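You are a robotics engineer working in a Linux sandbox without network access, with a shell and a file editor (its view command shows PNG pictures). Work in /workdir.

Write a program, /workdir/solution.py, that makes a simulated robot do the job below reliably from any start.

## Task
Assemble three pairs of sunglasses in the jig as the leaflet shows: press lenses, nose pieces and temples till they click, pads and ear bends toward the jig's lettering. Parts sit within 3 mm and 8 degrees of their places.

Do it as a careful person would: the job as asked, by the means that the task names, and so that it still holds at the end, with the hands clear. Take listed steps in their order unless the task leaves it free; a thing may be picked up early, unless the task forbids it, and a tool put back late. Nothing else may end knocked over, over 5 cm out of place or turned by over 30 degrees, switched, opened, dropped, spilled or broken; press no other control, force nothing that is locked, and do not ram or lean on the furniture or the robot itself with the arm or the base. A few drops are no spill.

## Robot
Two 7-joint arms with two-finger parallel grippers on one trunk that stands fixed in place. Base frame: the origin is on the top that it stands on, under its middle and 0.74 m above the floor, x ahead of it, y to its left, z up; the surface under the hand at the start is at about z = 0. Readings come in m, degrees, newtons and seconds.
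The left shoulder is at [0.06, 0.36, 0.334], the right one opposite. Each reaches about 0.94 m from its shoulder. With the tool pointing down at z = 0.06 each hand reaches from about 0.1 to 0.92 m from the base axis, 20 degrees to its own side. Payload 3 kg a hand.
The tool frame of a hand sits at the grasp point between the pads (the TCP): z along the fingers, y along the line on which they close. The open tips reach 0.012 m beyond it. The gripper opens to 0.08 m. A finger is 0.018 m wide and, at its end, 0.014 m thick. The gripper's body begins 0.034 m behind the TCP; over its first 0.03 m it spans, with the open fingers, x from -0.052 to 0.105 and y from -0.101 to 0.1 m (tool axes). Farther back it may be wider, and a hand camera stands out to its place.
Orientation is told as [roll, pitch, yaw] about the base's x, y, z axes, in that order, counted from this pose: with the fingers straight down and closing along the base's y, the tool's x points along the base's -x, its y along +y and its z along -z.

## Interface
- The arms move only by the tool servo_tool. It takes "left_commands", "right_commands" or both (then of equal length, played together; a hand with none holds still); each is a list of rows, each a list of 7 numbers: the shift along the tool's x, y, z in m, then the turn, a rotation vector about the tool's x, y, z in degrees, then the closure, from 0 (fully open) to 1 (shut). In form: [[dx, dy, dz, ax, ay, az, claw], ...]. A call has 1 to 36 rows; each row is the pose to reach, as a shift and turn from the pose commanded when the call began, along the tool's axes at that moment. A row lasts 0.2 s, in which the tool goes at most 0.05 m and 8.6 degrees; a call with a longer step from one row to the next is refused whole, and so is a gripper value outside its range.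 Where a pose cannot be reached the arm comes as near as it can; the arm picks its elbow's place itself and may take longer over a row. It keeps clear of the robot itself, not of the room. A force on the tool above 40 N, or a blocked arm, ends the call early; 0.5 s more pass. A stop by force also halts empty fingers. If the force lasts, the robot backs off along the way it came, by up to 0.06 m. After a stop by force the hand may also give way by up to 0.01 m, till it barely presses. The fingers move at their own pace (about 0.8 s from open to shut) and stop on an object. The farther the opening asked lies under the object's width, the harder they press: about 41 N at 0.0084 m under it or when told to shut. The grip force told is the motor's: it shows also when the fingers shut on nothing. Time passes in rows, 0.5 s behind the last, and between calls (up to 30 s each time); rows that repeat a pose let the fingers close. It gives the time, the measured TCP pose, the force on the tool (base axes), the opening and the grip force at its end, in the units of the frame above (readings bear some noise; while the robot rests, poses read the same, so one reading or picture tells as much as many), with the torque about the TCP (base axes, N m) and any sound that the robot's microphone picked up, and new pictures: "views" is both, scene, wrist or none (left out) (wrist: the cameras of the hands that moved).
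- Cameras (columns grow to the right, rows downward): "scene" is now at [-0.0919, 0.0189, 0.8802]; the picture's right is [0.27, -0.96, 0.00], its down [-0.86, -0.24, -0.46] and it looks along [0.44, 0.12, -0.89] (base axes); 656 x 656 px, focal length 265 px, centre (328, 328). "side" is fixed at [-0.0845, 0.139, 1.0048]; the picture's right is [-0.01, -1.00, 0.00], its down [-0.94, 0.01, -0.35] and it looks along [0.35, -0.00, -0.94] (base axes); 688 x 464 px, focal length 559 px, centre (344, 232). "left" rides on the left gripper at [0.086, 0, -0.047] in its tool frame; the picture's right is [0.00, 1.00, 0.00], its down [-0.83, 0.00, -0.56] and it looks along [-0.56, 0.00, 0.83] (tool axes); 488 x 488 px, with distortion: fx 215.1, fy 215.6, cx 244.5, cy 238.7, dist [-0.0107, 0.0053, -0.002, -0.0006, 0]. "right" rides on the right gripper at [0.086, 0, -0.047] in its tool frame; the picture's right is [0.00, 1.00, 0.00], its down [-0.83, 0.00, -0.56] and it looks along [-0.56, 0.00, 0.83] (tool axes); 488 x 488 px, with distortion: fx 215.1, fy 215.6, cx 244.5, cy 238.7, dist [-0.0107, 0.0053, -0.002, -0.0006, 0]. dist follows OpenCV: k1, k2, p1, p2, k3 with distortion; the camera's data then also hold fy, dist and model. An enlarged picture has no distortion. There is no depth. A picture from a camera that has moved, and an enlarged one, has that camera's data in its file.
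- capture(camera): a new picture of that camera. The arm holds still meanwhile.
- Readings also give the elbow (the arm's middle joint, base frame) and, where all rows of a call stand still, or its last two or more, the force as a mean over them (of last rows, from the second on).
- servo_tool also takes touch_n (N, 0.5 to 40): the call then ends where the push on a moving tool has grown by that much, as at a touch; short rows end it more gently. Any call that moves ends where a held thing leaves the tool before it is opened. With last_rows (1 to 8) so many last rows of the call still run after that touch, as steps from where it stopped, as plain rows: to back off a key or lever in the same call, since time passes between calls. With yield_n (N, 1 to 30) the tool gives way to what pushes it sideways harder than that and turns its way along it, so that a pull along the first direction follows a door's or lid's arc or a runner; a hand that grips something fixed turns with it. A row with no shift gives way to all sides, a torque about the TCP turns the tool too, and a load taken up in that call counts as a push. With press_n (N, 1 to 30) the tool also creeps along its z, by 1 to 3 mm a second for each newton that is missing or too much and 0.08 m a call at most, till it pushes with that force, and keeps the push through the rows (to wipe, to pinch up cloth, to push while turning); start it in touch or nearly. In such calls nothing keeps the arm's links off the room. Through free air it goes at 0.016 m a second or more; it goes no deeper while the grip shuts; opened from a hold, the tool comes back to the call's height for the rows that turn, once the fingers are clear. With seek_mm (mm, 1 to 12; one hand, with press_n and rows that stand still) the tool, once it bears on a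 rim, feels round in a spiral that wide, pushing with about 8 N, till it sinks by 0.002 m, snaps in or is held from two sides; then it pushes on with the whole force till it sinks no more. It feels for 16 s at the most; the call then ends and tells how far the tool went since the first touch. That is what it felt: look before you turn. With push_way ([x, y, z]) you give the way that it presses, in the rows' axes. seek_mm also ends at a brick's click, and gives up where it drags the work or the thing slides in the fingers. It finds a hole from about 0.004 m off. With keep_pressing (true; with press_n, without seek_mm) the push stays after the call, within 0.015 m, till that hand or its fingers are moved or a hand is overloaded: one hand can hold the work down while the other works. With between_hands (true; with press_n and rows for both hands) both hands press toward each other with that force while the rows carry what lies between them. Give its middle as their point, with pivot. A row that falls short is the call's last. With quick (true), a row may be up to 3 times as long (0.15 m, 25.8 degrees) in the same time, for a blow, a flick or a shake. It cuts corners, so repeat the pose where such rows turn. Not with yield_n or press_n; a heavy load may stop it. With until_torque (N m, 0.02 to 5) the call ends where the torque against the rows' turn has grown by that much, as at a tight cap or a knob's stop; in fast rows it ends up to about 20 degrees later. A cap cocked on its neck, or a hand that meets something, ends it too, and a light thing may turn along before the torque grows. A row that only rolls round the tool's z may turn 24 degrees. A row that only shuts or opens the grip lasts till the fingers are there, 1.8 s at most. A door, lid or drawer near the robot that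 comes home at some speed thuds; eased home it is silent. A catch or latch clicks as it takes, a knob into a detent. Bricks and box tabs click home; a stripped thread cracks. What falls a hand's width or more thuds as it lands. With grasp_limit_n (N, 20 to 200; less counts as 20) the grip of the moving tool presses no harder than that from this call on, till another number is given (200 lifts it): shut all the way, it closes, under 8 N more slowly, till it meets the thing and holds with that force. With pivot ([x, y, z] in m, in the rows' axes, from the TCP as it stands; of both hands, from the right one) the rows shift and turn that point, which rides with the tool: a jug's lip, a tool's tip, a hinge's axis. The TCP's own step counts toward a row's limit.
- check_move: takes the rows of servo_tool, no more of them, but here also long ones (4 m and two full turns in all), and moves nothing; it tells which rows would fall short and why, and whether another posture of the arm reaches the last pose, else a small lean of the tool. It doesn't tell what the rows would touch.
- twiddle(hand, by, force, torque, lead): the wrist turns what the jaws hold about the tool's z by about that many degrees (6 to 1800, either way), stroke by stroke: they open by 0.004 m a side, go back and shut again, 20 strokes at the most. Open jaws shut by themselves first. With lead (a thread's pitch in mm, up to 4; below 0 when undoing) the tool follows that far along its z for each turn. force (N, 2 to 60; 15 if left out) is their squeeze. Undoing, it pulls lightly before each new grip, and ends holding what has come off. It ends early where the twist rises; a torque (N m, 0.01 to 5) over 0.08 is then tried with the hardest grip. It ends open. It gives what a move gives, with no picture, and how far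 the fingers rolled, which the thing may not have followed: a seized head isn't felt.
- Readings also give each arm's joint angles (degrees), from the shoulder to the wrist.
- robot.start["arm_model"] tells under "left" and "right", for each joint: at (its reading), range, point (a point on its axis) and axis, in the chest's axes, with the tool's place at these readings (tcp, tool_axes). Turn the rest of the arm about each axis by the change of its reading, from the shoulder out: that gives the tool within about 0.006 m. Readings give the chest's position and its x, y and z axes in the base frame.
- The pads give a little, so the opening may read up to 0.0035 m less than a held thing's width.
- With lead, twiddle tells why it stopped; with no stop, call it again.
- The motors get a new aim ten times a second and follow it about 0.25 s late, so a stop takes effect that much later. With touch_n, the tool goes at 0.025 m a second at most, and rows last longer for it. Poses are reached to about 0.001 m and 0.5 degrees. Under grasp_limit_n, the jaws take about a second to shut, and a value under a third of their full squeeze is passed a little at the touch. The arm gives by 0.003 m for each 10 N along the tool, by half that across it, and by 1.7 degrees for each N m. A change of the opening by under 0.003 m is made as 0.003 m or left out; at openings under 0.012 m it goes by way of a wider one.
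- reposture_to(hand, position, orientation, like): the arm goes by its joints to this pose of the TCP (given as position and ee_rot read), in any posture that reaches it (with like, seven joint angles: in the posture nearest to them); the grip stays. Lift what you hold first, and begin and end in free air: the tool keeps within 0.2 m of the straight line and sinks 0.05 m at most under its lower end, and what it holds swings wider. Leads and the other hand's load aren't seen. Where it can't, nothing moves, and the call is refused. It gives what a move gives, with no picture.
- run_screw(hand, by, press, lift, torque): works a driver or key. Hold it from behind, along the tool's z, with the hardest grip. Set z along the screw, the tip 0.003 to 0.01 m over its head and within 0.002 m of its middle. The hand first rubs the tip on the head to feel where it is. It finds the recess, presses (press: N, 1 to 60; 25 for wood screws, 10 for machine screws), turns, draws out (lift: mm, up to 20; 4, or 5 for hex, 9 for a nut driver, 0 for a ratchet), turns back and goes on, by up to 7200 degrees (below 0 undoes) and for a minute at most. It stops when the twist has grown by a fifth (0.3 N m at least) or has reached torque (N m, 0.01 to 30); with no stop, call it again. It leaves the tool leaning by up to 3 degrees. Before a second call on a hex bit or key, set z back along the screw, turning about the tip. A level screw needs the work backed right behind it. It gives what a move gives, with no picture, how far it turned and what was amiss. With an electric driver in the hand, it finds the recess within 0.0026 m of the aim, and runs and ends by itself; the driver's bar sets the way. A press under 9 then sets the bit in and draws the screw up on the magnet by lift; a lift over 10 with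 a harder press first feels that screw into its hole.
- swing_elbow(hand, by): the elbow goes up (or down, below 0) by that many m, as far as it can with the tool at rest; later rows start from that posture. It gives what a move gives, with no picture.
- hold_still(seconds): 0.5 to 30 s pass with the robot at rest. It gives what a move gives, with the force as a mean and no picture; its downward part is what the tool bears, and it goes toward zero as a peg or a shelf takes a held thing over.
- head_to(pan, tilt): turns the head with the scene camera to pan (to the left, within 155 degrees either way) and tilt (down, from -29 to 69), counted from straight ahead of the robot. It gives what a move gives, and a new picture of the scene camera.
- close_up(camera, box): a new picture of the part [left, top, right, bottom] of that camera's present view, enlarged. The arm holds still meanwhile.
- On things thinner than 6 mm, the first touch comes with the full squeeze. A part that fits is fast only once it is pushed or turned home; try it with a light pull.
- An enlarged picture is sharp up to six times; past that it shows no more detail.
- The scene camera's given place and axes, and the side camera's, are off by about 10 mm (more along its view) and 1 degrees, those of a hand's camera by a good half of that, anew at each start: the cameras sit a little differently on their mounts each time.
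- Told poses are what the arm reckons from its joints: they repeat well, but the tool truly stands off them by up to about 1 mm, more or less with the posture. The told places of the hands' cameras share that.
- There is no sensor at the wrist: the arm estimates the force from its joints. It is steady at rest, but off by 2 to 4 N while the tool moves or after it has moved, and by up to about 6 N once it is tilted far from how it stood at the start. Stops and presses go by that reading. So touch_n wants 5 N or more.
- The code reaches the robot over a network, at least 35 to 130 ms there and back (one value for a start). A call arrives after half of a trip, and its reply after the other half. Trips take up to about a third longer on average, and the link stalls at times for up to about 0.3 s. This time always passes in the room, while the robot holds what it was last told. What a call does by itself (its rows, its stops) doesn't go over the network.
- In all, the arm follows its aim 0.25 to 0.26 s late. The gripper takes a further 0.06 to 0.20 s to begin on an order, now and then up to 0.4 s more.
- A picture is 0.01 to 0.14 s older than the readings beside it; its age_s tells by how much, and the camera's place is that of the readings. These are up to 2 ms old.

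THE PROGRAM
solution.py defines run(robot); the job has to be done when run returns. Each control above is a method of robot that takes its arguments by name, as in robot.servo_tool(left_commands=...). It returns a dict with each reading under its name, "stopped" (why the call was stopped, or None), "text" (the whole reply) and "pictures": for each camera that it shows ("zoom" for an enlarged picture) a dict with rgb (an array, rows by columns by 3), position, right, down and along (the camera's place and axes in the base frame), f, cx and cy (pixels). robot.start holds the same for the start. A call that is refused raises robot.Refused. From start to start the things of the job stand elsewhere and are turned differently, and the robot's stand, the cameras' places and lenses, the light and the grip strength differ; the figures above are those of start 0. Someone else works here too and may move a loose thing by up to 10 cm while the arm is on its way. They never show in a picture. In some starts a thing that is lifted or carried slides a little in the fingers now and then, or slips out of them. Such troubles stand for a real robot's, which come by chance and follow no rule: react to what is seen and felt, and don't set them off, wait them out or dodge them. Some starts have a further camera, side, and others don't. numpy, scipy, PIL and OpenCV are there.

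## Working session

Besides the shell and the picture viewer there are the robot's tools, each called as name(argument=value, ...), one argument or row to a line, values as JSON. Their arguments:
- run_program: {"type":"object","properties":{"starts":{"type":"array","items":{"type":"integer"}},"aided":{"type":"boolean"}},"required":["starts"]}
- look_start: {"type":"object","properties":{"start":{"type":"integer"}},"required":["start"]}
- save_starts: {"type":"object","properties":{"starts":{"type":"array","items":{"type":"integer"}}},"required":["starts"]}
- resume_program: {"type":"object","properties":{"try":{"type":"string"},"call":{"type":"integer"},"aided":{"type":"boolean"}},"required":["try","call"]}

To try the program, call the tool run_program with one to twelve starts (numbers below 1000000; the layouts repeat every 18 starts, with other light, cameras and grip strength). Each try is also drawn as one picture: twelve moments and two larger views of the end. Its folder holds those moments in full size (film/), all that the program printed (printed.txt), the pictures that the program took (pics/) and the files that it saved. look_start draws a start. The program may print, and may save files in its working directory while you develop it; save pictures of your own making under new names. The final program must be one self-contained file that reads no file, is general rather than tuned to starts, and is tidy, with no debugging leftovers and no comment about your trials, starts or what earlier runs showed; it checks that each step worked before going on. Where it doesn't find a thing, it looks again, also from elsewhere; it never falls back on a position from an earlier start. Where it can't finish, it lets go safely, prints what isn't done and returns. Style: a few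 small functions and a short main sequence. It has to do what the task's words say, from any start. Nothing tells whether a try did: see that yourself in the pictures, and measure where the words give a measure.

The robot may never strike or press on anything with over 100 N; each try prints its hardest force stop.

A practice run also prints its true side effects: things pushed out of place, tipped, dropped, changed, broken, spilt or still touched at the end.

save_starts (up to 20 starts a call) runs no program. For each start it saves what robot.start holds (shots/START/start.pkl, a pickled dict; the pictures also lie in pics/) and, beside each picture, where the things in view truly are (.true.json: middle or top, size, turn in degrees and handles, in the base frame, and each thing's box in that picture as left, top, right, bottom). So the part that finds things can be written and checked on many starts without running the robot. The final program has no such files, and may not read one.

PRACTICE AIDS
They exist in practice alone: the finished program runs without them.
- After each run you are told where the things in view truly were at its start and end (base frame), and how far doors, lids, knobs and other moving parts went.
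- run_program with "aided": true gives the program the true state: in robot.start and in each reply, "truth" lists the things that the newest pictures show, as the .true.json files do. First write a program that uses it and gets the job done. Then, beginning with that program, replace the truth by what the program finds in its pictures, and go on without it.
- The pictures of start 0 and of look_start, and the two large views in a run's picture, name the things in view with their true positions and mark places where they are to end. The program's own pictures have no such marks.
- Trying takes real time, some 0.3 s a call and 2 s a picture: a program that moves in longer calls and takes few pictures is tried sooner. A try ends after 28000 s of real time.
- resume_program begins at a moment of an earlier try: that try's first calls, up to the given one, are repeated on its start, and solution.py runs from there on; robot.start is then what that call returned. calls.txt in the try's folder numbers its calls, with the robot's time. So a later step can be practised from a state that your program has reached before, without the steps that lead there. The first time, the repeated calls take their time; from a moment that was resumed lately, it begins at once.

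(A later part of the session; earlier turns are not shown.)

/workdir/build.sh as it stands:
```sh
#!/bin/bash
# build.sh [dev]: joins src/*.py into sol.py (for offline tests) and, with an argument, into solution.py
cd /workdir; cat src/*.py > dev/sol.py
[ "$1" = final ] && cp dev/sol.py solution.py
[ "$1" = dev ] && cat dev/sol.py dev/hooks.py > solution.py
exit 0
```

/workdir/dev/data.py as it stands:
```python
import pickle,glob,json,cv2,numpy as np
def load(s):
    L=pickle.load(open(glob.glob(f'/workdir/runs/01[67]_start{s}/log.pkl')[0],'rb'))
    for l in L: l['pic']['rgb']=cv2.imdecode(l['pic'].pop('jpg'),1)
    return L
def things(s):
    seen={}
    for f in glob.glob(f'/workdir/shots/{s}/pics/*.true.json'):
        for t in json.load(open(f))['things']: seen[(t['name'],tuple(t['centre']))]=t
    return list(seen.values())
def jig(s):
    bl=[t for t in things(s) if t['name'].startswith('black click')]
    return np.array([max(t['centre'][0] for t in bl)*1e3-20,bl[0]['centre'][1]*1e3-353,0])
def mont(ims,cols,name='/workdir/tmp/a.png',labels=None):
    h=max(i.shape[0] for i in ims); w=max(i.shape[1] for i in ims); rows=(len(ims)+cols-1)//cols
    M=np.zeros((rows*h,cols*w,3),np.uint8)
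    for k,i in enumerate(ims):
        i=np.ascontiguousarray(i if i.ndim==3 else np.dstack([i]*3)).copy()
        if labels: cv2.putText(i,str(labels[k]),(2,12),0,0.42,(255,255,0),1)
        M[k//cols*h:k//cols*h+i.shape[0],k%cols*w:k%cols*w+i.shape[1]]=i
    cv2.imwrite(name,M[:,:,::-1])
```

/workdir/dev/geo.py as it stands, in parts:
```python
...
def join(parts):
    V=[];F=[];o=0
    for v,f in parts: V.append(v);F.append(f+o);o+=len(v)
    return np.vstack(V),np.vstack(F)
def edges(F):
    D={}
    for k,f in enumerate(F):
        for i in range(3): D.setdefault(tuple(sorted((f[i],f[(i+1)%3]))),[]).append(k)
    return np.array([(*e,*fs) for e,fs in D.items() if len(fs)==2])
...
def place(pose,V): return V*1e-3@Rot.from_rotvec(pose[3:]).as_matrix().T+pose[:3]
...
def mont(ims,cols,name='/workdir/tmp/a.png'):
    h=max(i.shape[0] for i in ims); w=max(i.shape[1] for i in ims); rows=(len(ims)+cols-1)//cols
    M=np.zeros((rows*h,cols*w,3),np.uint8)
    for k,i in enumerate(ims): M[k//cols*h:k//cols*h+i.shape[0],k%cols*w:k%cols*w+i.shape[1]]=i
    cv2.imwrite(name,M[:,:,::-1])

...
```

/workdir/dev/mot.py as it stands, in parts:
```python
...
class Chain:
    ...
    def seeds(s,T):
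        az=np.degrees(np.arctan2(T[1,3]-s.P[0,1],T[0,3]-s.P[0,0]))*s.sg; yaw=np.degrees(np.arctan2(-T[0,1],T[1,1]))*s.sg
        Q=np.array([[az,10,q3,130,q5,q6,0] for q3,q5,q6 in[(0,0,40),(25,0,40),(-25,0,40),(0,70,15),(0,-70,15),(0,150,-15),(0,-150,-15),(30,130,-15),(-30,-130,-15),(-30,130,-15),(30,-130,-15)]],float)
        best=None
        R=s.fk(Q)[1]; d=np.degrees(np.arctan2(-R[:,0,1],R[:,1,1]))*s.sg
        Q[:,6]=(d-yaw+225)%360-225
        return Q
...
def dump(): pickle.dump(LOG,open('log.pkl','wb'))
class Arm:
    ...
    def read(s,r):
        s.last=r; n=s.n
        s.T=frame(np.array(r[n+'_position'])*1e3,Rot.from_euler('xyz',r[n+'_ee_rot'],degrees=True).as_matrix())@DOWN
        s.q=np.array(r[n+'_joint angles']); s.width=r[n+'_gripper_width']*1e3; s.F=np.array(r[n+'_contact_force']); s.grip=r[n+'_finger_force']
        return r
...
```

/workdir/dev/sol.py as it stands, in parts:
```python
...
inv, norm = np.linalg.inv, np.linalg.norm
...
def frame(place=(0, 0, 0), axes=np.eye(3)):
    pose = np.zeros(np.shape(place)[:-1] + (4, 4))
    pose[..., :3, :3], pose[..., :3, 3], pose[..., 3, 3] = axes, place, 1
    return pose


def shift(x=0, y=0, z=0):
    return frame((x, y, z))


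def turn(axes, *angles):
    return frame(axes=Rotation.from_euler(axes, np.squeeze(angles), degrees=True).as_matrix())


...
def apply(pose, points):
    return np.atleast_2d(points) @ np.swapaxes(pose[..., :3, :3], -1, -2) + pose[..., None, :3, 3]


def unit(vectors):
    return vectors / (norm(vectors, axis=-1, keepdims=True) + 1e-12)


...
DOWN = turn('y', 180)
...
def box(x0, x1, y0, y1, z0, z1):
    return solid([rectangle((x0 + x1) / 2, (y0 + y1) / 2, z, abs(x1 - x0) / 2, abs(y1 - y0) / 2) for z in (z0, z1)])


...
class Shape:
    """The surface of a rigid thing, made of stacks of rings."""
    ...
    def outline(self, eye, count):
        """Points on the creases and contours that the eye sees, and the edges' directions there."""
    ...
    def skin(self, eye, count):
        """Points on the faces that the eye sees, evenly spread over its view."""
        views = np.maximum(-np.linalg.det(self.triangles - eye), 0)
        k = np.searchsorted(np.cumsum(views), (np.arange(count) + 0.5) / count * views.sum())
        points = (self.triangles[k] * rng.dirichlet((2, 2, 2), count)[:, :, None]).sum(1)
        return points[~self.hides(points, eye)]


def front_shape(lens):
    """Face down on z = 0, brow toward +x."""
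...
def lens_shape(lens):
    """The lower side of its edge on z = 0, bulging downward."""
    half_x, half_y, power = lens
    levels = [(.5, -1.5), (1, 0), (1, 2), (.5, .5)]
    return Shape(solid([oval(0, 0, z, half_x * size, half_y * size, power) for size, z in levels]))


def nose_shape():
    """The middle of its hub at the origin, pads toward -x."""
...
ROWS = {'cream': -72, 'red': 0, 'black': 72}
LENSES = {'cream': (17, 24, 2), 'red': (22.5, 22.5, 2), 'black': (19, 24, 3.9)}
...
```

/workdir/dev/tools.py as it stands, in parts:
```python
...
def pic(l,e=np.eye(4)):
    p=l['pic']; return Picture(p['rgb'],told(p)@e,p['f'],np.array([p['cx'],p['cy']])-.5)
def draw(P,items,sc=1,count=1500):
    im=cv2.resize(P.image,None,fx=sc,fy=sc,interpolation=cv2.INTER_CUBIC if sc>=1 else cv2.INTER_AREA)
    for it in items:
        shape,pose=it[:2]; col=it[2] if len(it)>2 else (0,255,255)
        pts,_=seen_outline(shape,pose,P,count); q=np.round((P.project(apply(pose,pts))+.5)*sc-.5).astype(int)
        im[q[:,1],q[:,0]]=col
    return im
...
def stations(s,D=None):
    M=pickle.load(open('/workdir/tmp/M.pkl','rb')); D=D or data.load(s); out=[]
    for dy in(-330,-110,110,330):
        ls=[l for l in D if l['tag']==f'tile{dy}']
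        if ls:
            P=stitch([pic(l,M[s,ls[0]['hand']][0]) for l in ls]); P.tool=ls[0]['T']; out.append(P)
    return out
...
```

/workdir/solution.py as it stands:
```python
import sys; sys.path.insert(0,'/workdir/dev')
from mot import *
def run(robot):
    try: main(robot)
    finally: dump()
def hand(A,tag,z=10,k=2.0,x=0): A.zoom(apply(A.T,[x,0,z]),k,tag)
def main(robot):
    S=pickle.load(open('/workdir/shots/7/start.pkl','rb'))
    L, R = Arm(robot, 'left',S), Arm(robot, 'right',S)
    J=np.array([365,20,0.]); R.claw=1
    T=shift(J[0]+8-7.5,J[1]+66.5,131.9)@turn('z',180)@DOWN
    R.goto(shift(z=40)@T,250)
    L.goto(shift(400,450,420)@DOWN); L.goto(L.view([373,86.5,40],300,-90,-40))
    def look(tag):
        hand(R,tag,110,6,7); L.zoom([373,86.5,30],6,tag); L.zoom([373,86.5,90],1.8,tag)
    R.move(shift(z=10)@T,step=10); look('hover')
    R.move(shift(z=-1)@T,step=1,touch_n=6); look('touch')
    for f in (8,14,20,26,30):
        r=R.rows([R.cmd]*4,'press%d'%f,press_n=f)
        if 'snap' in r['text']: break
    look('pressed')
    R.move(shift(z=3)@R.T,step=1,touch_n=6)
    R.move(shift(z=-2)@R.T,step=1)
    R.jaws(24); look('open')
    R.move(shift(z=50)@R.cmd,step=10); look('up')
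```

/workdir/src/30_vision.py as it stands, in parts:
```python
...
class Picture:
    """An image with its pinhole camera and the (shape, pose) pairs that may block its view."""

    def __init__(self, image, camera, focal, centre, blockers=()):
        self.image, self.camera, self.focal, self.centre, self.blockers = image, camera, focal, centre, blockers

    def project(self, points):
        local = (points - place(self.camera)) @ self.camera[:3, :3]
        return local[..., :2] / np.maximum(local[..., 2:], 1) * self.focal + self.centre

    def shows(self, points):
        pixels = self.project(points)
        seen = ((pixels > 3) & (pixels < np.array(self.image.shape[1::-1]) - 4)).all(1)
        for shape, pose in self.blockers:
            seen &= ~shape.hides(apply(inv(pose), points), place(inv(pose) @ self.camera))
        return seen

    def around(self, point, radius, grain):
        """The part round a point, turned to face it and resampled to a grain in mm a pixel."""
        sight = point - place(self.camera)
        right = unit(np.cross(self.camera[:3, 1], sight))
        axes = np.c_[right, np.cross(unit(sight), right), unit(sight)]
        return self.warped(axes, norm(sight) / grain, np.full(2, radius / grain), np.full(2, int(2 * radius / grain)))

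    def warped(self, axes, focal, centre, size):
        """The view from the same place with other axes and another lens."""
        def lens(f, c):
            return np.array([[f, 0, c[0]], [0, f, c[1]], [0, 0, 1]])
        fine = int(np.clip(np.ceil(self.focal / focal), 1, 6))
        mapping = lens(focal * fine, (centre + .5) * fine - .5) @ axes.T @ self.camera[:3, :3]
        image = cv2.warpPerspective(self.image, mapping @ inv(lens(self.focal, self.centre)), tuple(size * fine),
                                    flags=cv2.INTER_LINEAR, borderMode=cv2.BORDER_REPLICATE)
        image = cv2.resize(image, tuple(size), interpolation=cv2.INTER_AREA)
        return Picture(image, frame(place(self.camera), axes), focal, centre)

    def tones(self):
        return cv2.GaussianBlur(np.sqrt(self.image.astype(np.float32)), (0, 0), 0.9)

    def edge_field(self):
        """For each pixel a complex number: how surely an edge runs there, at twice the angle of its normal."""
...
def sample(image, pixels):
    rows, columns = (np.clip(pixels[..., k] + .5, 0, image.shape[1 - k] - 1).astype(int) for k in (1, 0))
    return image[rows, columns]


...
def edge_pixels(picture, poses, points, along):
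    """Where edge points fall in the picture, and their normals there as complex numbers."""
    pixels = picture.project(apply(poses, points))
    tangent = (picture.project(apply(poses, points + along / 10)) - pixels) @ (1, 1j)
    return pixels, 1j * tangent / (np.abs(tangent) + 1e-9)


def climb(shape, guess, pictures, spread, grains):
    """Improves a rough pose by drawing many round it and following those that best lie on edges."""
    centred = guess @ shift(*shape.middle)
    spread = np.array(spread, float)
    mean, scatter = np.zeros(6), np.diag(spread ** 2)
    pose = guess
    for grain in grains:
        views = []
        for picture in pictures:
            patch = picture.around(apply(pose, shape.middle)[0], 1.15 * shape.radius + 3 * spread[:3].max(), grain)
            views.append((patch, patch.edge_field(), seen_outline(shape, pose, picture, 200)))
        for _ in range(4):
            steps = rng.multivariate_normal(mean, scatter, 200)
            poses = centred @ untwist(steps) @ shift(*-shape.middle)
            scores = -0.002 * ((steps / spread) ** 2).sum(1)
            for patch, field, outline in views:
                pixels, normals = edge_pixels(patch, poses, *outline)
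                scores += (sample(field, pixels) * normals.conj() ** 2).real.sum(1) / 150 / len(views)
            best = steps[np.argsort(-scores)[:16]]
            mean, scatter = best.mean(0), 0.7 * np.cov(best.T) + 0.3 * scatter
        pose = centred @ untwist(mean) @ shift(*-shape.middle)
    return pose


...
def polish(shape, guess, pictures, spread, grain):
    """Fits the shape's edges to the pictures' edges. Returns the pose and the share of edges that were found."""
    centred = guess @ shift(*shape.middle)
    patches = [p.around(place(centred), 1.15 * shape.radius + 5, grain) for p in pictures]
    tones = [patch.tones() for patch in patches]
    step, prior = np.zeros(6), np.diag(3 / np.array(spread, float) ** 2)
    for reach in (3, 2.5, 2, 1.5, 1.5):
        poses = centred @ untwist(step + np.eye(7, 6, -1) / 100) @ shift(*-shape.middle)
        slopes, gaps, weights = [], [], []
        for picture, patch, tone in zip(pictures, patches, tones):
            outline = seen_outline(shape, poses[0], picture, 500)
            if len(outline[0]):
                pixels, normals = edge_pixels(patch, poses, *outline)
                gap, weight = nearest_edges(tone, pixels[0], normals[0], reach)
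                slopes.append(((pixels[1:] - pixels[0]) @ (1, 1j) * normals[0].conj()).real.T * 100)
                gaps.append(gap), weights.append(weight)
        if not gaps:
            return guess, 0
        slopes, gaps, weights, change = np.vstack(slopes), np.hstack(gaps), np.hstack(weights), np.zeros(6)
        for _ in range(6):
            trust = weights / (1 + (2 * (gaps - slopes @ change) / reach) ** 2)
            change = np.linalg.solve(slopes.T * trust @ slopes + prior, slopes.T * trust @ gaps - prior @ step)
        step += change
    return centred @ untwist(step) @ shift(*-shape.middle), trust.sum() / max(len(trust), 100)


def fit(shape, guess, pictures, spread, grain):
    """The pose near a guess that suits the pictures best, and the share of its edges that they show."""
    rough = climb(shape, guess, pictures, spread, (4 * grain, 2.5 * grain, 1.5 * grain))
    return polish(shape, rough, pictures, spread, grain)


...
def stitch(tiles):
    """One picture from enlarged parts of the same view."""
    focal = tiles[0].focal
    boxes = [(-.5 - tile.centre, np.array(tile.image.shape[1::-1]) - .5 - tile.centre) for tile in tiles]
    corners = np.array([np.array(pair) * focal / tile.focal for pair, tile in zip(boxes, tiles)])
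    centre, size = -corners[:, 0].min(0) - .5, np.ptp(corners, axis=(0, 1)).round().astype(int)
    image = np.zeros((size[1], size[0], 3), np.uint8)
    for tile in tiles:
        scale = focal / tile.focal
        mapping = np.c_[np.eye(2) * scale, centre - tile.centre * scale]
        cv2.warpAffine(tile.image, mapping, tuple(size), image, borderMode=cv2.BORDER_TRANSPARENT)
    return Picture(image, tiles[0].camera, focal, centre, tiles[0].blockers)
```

View /workdir/tmp/a.png

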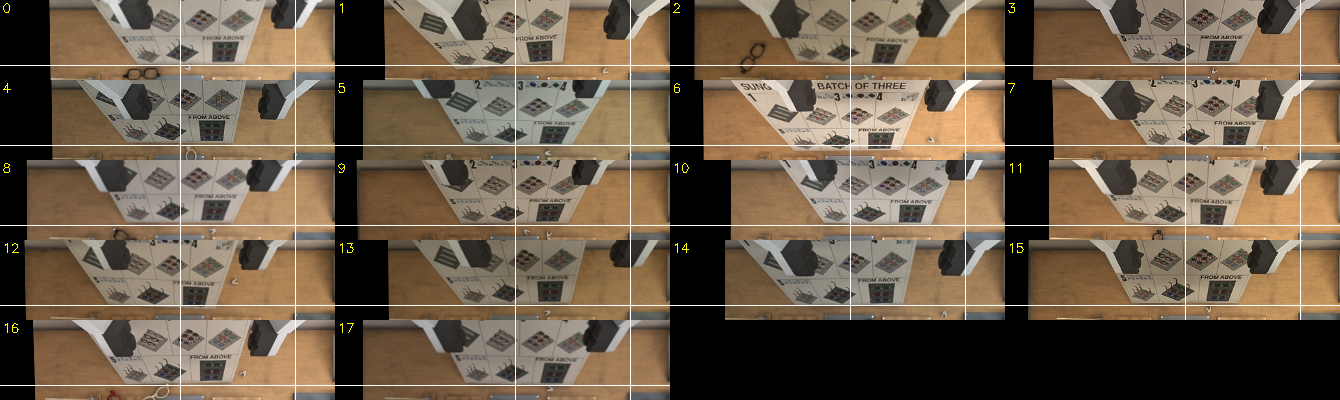

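```bash
cd /workdir; cat >> src/30_vision.py <<'E'
def skin_colours(shape, pose, picture, count=150):
    points = apply(pose, shape.skin(place(inv(pose) @ picture.camera), count))
    return sample(picture.image, picture.project(points[picture.shows(points)]))


E
./build.sh; cat > tmp/c9.py <<'E'
import sys; sys.path.insert(0,'dev')
from tools import *
M=pickle.load(open('tmp/M.pkl','rb'))
SH={}
for c,l in zip(LENSES,('blue','brown','green')): SH[c+' sunglass']=front_shape(LENSES[c]); SH[l]=lens_shape(LENSES[c])
SH['nose']=nose_shape()
NEST=Shape(*[box(r-10,r+12,-55,55,12.9,13) for r in ROWS.values()])
out={}
for s in range(18):
    D=data.load(s); St=stations(s,D); J=data.jig(s); W={}
    for h in('right','left'):
        W[h]=np.array([np.median(skin_colours(NEST,M[s,h][1],pic(l,M[s,h][0])),0) for l in D if l['hand']==h and l['tag']=='jig'])
    if s%4==0: print(s,W['right'][:,1],W['left'][:,1],np.median(W['right'],0),np.median(W['left'],0),[np.median(skin_colours(NEST,shift(*J),P),0) for P in St[1:3]])
    for t in data.things(s):
        k=[k for k in SH if k in t['name']]
        if not k: continue
        k=k[0]; c=np.array(t['centre'])*1e3; P=min(St,key=lambda P:abs(P.camera[1,3]-c[1])); sh=SH[k]
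        g=shift(*c)@turn('z',t['yaw']+90)@shift(*-sh.middle)
        T,q=fit(sh,g,[P],(1.5,1.5,1.5,8,8,3),.45)
        w=np.median(W['right' if P.camera[1,3]<30 else 'left'],0)
        out.setdefault(k,[]).append(np.r_[np.median(skin_colours(sh,T,P),0)/w,q,s,t['tilt']])
for k,v in out.items():
    v=np.array(v); L=np.log(v[:,:3]+.03); f=np.c_[L.mean(1),L[:,0]-L[:,1],L[:,2]-L[:,1],v[:,3]]
    print(k,len(v),'med',np.median(f,0),'lo',f.min(0),'hi',f.max(0))
E
OMP_NUM_THREADS=1 python tmp/c9.py
```

```text
0 [152.5 182.  167.  161.5 159.  148. ] [155.5 176.  170.5 158.  182.5 143. ] [160.75 160.25 152.75] [168.25 164.25 154.5 ] [array([173., 172., 165.]), array([186. , 182. , 172.5])]
4 [143.  172.  139.  133.  147.5 154. ] [142.  165.  140.5 139.  158.  128. ] [142.   145.25 138.75] [144.   141.25 130.5 ] [array([143.5, 147. , 140. ]), array([169., 165., 153.])]
8 [167.5 164.5 176.  170.  167. ] [184. 176. 187. 179. 194. 177.] [168.5 167.5 165. ] [184.5 181.5 174.5] [array([165., 165., 162.]), array([219., 216., 209.])]
12 [171. 197. 167. 164. 159.] [168.5 165.  164.  173.5 197.  180. ] [174. 167. 151.] [175.5  171.   154.75] [array([194., 186., 169.]), array([189., 184., 168.])]
16 [160.  202.5 191.  162.  184.  188. ] [204.5 188.  186.  189.  216.  192. ] [192.5  186.   178.75] [192.5 190.5 179. ] [array([183., 178., 171.]), array([214., 212., 201.])]
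black sunglass 18 med [-1.52  0.12 -0.11  0.58] lo [-1.76  0.01 -0.24  0.43] hi [-1.02  0.2   0.02  0.67]
red sunglass 18 med [-1.13  1.12 -0.08  0.6 ] lo [-1.3   0.72 -0.15  0.52] hi [-0.64  1.22 -0.    0.74]
cream sunglass 18 med [-0.08  0.08 -0.16  0.62] lo [-0.37  0.04 -0.21  0.52] hi [ 0.13  0.12 -0.08  0.69]
green 36 med [-1.05 -0.38 -0.47  0.77] lo [-1.16 -0.49 -0.52  0.43] hi [-0.88 -0.29 -0.42  0.83]
nose 36 med [ 0.26  0.02 -0.01  0.6 ] lo [-0.62 -0.03 -0.25  0.25] hi [0.47 0.22 0.01 0.68]
brown 36 med [-1.07  0.49 -0.51  0.94] lo [-1.22  0.45 -0.61  0.81] hi [-0.87  0.54 -0.43  0.98]
blue 36 med [-0.8  -0.2   0.65  0.93] lo [-1.06 -0.29  0.41  0.43] hi [-0.58  0.01  0.73  0.98]
```

```bash
cd /workdir; python - <<'E'
s=open('src/30_vision.py').read()
s=s.replace('''    def __init__(self, image, camera, focal, centre, blockers=()):
        self.image, self.camera, self.focal, self.centre, self.blockers = image, camera, focal, centre, blockers
''','''    def __init__(self, image, camera, focal, centre, grey=160, blockers=()):
        self.image, self.camera, self.focal, self.centre = image, camera, focal, centre
        self.grey, self.blockers = grey, blockers
''')
s=s.replace('"""An image with its pinhole camera and the (shape, pose) pairs that may block its view."""','"""An image, its pinhole camera, the colour it gives to grey, and the (shape, pose) pairs in its way."""')
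s=s.replace("return Picture(image, frame(place(self.camera), axes), focal, centre)","return Picture(image, frame(place(self.camera), axes), focal, centre, self.grey)")
s=s.replace("focal, centre, tiles[0].blockers)","focal, centre, tiles[0].grey, tiles[0].blockers)")
s=s.replace('''    def tones(self):''','''    def from_above(self, point, radius, grain):
        """The level square round a point as a map, in which things keep their size wherever they lie."""
        sight = (point - place(self.camera)) @ DOWN[:3, :3] / grain
        return self.warped(DOWN[:3, :3], sight[2], radius / grain - sight[:2], np.full(2, int(2 * radius / grain)))

    def tones(self):''')
s=s.replace('''def climb(shape, guess, pictures, spread, grains):
    """Improves a rough pose by drawing many round it and following those that best lie on edges."""
    centred = guess @ shift(*shape.middle)
    spread = np.array(spread, float)
    mean, scatter = np.zeros(6), np.diag(spread ** 2)
''','''def doubt(pose, picture, spread):
    """The covariance of a pose from its spread along and about its axes, and along the line of sight."""
    sight = np.r_[unit(place(inv(pose) @ picture.camera)), 0, 0, 0] * spread[6]
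    return np.diag(np.square(spread[:6])) + np.outer(sight, sight)


def climb(shape, guess, pictures, spread, grains):
    """Improves a rough pose by drawing many round it and following those that best lie on edges."""
    centred = guess @ shift(*shape.middle)
    mean, scatter = np.zeros(6), doubt(centred, pictures[0], spread)
    prior, margin = inv(scatter), 2.5 * np.trace(scatter[:3, :3]) ** .5
''')
s=s.replace("1.15 * shape.radius + 3 * spread[:3].max(), grain)","1.1 * shape.radius + margin, grain)")
s=s.replace("scores = -0.002 * ((steps / spread) ** 2).sum(1)","scores = -0.002 * (steps @ prior * steps).sum(1)")
s=s.replace("np.diag(3 / np.array(spread, float) ** 2)","3 * inv(doubt(centred, pictures[0], spread))")
s+='''def likeness(colours, grey, tint):
    """How well colours suit a tint, which is a mean and a spread of log brightness, redness and blueness."""
    logs = np.log(colours / grey + .03).astype(np.float32)
    traits = logs @ np.array([[1 / 3, 1, 0], [1 / 3, -1, -1], [1 / 3, 0, 1]], np.float32)
    return np.exp(-(((traits - tint[0]) / tint[1]) ** 2).sum(-1) / 2)


def matches(shape, tint, attitudes, picture, point, reach, grain):
    """Yields rough poses within reach of a point, from the best match of outline and colour on."""
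    radius = fft.next_fast_len(int(2 * (reach + 1.2 * shape.radius) / grain)) * grain / 2
    view = picture.from_above(point, radius + 1e-6, grain)
    size = len(view.image)
    spectra = [fft.fft2(cv2.GaussianBlur(view.edge_field().astype(np.complex64).view('2f'), (0, 0), .7).view('F')[..., 0])]
    spectra += [fft.fft2(likeness(view.image, picture.grey, tint).astype(np.float32))] if tint else []
    scores, choices = np.full((size, size), -1.), np.zeros((size, size), int)
    poses = frame(point) @ np.array(attitudes) @ shift(*-shape.middle)
    for k, pose in enumerate(poses):
        eye = place(inv(pose) @ view.camera)
        pixels, normals = edge_pixels(view, pose, *shape.outline(eye, int(12 * shape.radius / grain)))
        marks = [(pixels, normals ** 2)] + ([(view.project(apply(pose, shape.skin(eye, 100))), .6)] if tint else [])
        response = 0
        for spectrum, (pixels, values) in zip(spectra, marks):
            template, cells = np.zeros((size, size), np.complex64), np.round(pixels - size / 2).astype(int)
            np.add.at(template, (cells[:, 1], cells[:, 0]), values / len(cells))
            response = response + spectrum * fft.fft2(template).conj()
        response = fft.ifft2(response).real
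        choices[response > scores] = k
        scores = np.maximum(scores, response)
    offsets = (np.indices((size, size))[::-1].T - size / 2) * grain
    peaks = (scores == cv2.dilate(scores, np.ones((7, 7)))).T & (np.abs(offsets).max(2) <= reach)
    for k in np.argsort(-scores.T[peaks]):
        x, y = offsets[peaks][k]
        yield scores.T[peaks][k], shift(-x, y) @ poses[choices.T[peaks][k]]


'''
open('src/30_vision.py','w').write(s)
E
./build.sh; cat > tmp/d1.py <<'E'
import sys; sys.path.insert(0,'dev')
from tools import *
import itertools
M=pickle.load(open('tmp/M.pkl','rb'))
NEST=Shape(*[box(r-10,r+12,-55,55,12.9,13) for r in ROWS.values()])
def yaws(step,full=360,rests=(np.eye(4),)): return [turn('z',a)@r for r in rests for a in range(0,full,step)]
K={}
for c,t in zip(LENSES,[((-.08,.08,-.16),(.35,.1,.1)),((-1.1,1.05,-.08),(.5,.35,.2)),((-1.6,.1,-.1),(.5,.2,.2))]): K[c+' sunglass']=(front_shape(LENSES[c]),t,yaws(5),1.8,1,14)
for c,l,t in zip(LENSES,('blue','brown','green'),[((-.7,-.25,.7),(.45,.3,.35)),((-1,.45,-.45),(.4,.17,.17)),((-1,-.45,-.4),(.45,.25,.25))]): K[l]=(lens_shape(LENSES[c]),t,yaws(30,180,(np.eye(4),turn('x',45),turn('x',-45))),1.8,2,22)
K['nose']=(nose_shape(),((.25,.02,-.01),(.35,.08,.08)),yaws(15,360,(np.eye(4),turn('x',90)@turn('z',17.6))),.9,3,12)
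def merit(sh,tint,T,P,q):
    c=skin_colours(sh,T,P); return q*(likeness(c,P.grey,tint).mean() if len(c) else 0)**.5
R={}
for s in map(int,sys.argv[1:]):
    D=data.load(s); St=stations(s,D); J=data.jig(s); W={}
    for h in('right','left'):
        W[h]=np.median([np.median(skin_colours(NEST,M[s,h][1],pic(l,M[s,h][0])),0) for l in D if l['hand']==h and l['tag']=='jig'],0)
    del D
    for P in St: P.grey=W['right' if P.camera[1,3]<30 else 'left']
    o=''; ims=[]
    for k,(sh,tint,att,grain,n,z) in K.items():
        t0=time.time(); seeds=[]
        for P in St:
            for x in(-120,120):
                seeds+=[(sc,T,P) for sc,T in itertools.islice(matches(sh,tint,att,P,np.array([J[0]+x,P.camera[1,3],z]),125,grain),6)]
        seeds.sort(key=lambda a:-a[0]); t1=time.time(); found=[]
        for sc,T,P in seeds[:4*n+2]:
            T,q=fit(sh,T,[P],(2,2,2,15,15,6,8),.45); found.append((merit(sh,tint,T,P,q),q,sc,T,P))
        found.sort(key=lambda a:-a[0]); keep=[]
        for f in found:
            if all(norm(place(f[3]-g[3])[:2])>15 for g in keep): keep.append(f)
        tr=[np.array(t['centre'])*1e3 for t in data.things(s) if k in t['name']]
        err=[min(norm((apply(f[3],sh.middle)[0]-c)[:2]) for f in keep[:n]) for c in tr]
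        o+=' %s %s|%.2f s%.2f e%.0f'%(k[:3],' '.join('%.2f'%f[0] for f in keep[:n]),keep[n][0] if len(keep)>n else 0,min(f[2] for f in keep[:n]),max(err))
        R[s,k]=[(f[0],f[3],f[4].around(place(f[3]),sh.radius*1.5,.3)) for f in keep[:n+1]]
    print(s,o,flush=True)
pickle.dump(R,open('tmp/R%s.pkl'%sys.argv[1],'wb'))
E
export OMP_NUM_THREADS=1; time (python tmp/d1.py 0 1 2 3 4 5 6 7 8 > tmp/o1 2>&1 & python tmp/d1.py 9 10 11 12 13 14 15 16 17 > tmp/o2 2>&1; wait); cat tmp/o1 tmp/o2
```

```text
0  cre 0.50|0.08 s0.88 e0 red 0.51|0.17 s0.94 e0 bla 0.48|0.14 s0.89 e1 blu 0.89 0.66|0.25 s1.17 e5 bro 0.79 0.74|0.24 s1.27 e1 gre 0.68 0.64|0.09 s1.25 e3 nos 0.56 0.44 0.40|0.25 s0.89 e73
1  cre 0.39|0.07 s0.66 e1 red 0.33|0.11 s0.90 e0 bla 0.38|0.13 s0.66 e2 blu 0.89 0.84|0.13 s1.32 e1 bro 0.77 0.73|0.26 s1.23 e2 gre 0.64 0.53|0.47 s0.85 e78 nos 0.60 0.50 0.46|0.31 s0.88 e192
2  cre 0.54|0.16 s1.02 e1 red 0.46|0.14 s0.82 e1 bla 0.45|0.17 s0.92 e1 blu 0.84 0.84|0.19 s1.29 e3 bro 0.78 0.61|0.34 s1.12 e2 gre 0.67 0.61|0.10 s1.18 e3 nos 0.57 0.57 0.54|0.50 s0.77 e228
3  cre 0.44|0.11 s0.91 e0 red 0.43|0.14 s0.90 e1 bla 0.36|0.11 s0.86 e1 blu 0.86 0.84|0.19 s1.30 e1 bro 0.75 0.67|0.28 s1.17 e1 gre 0.67 0.63|0.08 s1.25 e3 nos 0.60 0.41 0.35|0.26 s0.91 e158
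4  cre 0.54|0.22 s0.97 e1 red 0.38|0.14 s0.75 e1 bla 0.30|0.18 s0.89 e0 blu 0.88 0.81|0.24 s1.32 e1 bro 0.78 0.71|0.21 s1.24 e1 gre 0.71 0.62|0.07 s1.21 e2 nos 0.59 0.54 0.46|0.43 s0.92 e2
5  cre 0.48|0.15 s0.94 e0 red 0.24|0.11 s0.66 e6 bla 0.41|0.14 s0.91 e1 blu 0.87 0.85|0.19 s1.32 e1 bro 0.79 0.75|0.27 s1.27 e1 gre 0.69 0.66|0.16 s0.98 e2 nos 0.59 0.56 0.54|0.41 s0.80 e94
6  cre 0.55|0.13 s0.93 e0 red 0.48|0.16 s0.68 e1 bla 0.39|0.13 s0.81 e1 blu 0.89 0.85|0.20 s1.33 e1 bro 0.76 0.69|0.29 s1.21 e1 gre 0.70 0.65|0.08 s1.22 e2 nos 0.61 0.59 0.59|0.33 s0.99 e346
7  cre 0.54|0.07 s0.92 e2 red 0.50|0.16 s0.83 e2 bla 0.43|0.13 s0.92 e1 blu 0.91 0.82|0.03 s1.31 e1 bro 0.79 0.72|0.38 s1.23 e1 gre 0.70 0.62|0.07 s1.26 e2 nos 0.59 0.55 0.39|0.28 s0.91 e373
8  cre 0.34|0.09 s0.86 e2 red 0.39|0.13 s0.90 e1 bla 0.39|0.17 s0.83 e1 blu 0.84 0.73|0.18 s1.16 e2 bro 0.77 0.73|0.22 s1.24 e2 gre 0.69 0.63|0.08 s1.20 e3 nos 0.59 0.59 0.40|0.31 s0.90 e3
9  cre 0.48|0.19 s0.83 e2 red 0.39|0.09 s0.73 e2 bla 0.45|0.14 s0.88 e1 blu 0.84 0.83|0.19 s1.27 e1 bro 0.82 0.70|0.24 s1.24 e0 gre 0.68 0.55|0.07 s1.03 e3 nos 0.60 0.59 0.55|0.43 s0.83 e4
10  cre 0.52|0.17 s1.05 e1 red 0.44|0.15 s0.92 e0 bla 0.20|0.10 s0.80 e2 blu 0.88 0.85|0.18 s1.33 e1 bro 0.83 0.77|0.24 s1.29 e1 gre 0.73 0.65|0.07 s1.24 e2 nos 0.59 0.59 0.47|0.35 s0.89 e4
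11  cre 0.50|0.10 s0.96 e1 red 0.42|0.13 s0.84 e1 bla 0.39|0.15 s0.90 e1 blu 0.86 0.30|0.11 s0.92 e5 bro 0.80 0.71|0.30 s1.23 e1 gre 0.69 0.62|0.09 s1.24 e3 nos 0.64 0.52 0.45|0.40 s0.85 e184
12  cre 0.36|0.08 s0.76 e2 red 0.41|0.12 s0.87 e1 bla 0.37|0.11 s0.77 e1 blu 0.86 0.85|0.12 s1.31 e2 bro 0.79 0.71|0.22 s1.25 e1 gre 0.69 0.67|0.20 s1.01 e3 nos 0.54 0.53 0.29|0.24 s0.77 e3
13  cre 0.54|0.10 s0.93 e1 red 0.37|0.18 s0.83 e2 bla 0.35|0.14 s0.80 e2 blu 0.87 0.86|0.16 s1.31 e2 bro 0.71 0.67|0.26 s1.18 e1 gre 0.66 0.66|0.21 s1.04 e2 nos 0.62 0.60 0.52|0.25 s0.90 e166
14  cre 0.48|0.20 s0.81 e1 red 0.43|0.17 s0.85 e1 bla 0.38|0.10 s0.62 e1 blu 0.87 0.84|0.25 s1.28 e1 bro 0.78 0.69|0.25 s1.23 e1 gre 0.66 0.62|0.07 s1.22 e2 nos 0.62 0.58 0.46|0.44 s0.97 e331
15  cre 0.54|0.11 s0.87 e1 red 0.50|0.15 s0.78 e1 bla 0.49|0.14 s0.84 e1 blu 0.86 0.83|0.12 s1.28 e2 bro 0.69 0.65|0.37 s1.11 e1 gre 0.68 0.64|0.14 s1.04 e3 nos 0.59 0.52 0.52|0.44 s0.84 e318
16  cre 0.54|0.21 s1.03 e2 red 0.44|0.15 s0.70 e1 bla 0.50|0.16 s0.92 e1 blu 0.86 0.28|0.13 s1.00 e4 bro 0.83 0.72|0.35 s1.26 e1 gre 0.69 0.63|0.11 s1.26 e2 nos 0.56 0.54 0.46|0.43 s0.92 e4
17  cre 0.48|0.10 s0.84 e1 red 0.45|0.15 s0.87 e0 bla 0.42|0.10 s0.78 e1 blu 0.83 0.83|0.15 s1.28 e2 bro 0.75 0.72|0.42 s1.20 e1 gre 0.69 0.48|0.09 s0.96 e3 nos 0.61 0.59 0.56|0.32 s0.86 e5
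real	2m26.311s
user	4m49.482s
sys	0m0.745s
```

```bash
cd /workdir; cat > tmp/d2.py <<'E'
import sys; sys.path.insert(0,'dev')
from tools import *
R={**pickle.load(open('tmp/R0.pkl','rb')),**pickle.load(open('tmp/R9.pkl','rb'))}
sh=nose_shape(); ims=[];lab=[]
for s in range(18):
    J=data.jig(s)
    for m,T,P in R[s,'nose']: ims.append(cv2.resize(draw(P,[(sh,T)],1,120),(125,125))); lab.append('%d %.2f %d,%d'%(s,m,*(place(T)-J)[:2]))
mont(ims,12,labels=lab)
for s in (0,1,2,3,5,6,7): print(s,[(np.round(np.array(t['centre'])*1e3-data.jig(s)).astype(int).tolist(),t['tilt']) for t in data.things(s) if 'nose' in t['name']])
E
python tmp/d2.py
```

```text
0 [([-214, 10, 5], 0), ([-173, 69, 5], 0)]
1 [([-166, -230, 5], 0), ([134, -356, 5], 0)]
2 [([-65, -88, 13], 0), ([-84, -313, 14], 30)]
3 [([-202, -85, 5], 0), ([136, -113, 5], 0)]
5 [([-40, -365, 5], 0), ([44, -406, 5], 0)]
6 [([178, -322, 5], 0), ([-132, -29, 7], 90)]
7 [([-111, -365, 5], 0), ([-222, -182, 5], 0)]
```

View /workdir/tmp/a.png

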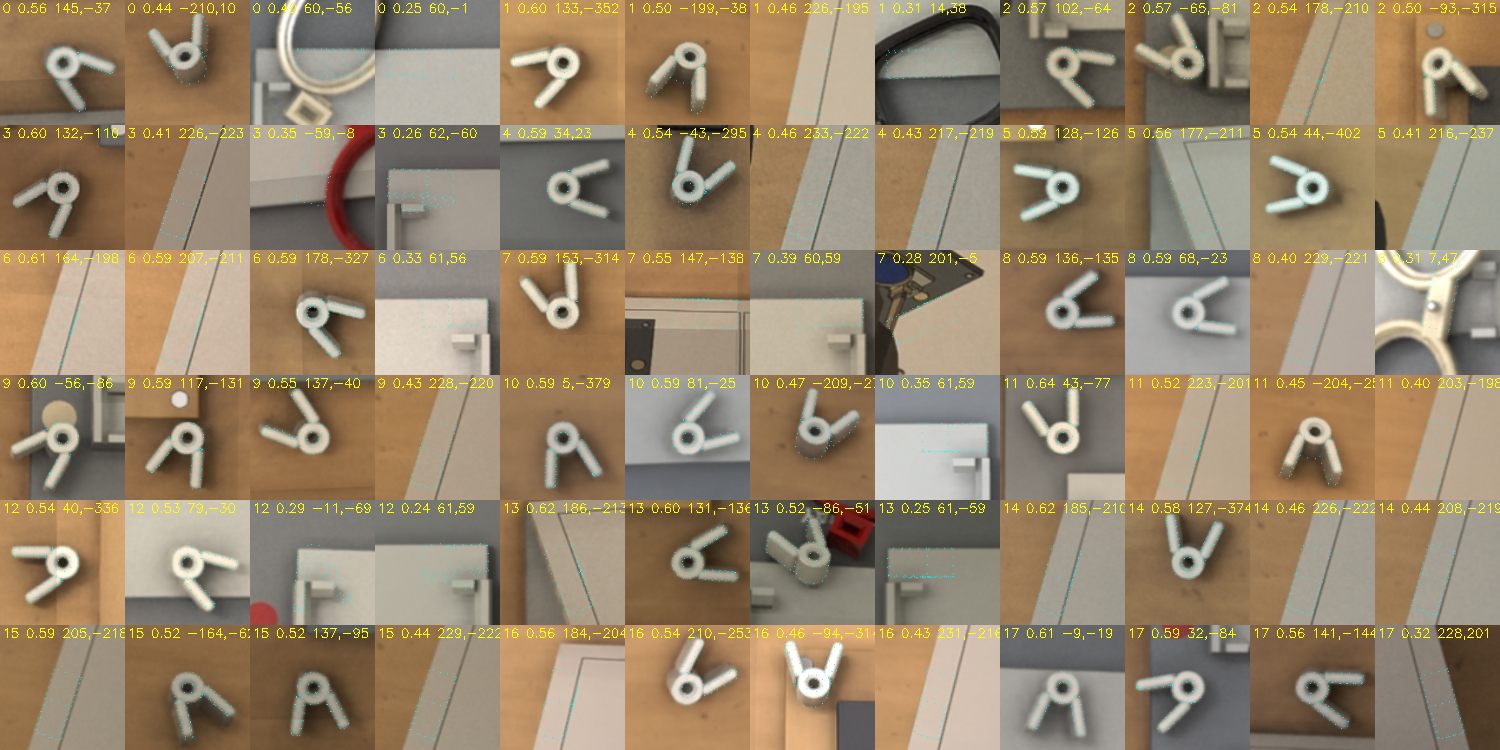

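```bash
cd /workdir; cat > tmp/prep.py <<'E'
import sys; sys.path.insert(0,'dev')
from tools import *
M=pickle.load(open('tmp/M.pkl','rb'))
NEST=Shape(*[box(r-10,r+12,-55,55,12.9,13) for r in ROWS.values()])
ims=[];lab=[]
for s in range(18):
    D=data.load(s); St=stations(s,D); J=data.jig(s); W={}
    for h in('right','left'):
        W[h]=np.median([np.median(skin_colours(NEST,M[s,h][1],pic(l,M[s,h][0])),0) for l in D if l['hand']==h and l['tag']=='jig'],0)
    for P in St: P.grey=W['right' if P.camera[1,3]<30 else 'left']
    pickle.dump(St,open(f'tmp/St{s}.pkl','wb'))
    for t in data.things(s):
        c=np.array(t['centre'])*1e3
        if ('nose' in t['name'] and (t['tilt']>3 or c[0]-J[0]<-150)) or ('lens' in t['name'] and t['tilt']>3):
            P=min(St,key=lambda P:abs(P.camera[1,3]-c[1])); r=22 if 'nose' in t['name'] else 36
            ims.append(P.around(c,r,r/70).image); lab.append('%d t%d z%d %d,%d'%(s,t['tilt'],c[2],*(c-J)[:2]))
mont(ims,10,labels=lab)
E
python tmp/prep.py
```

```text
(no output)
```

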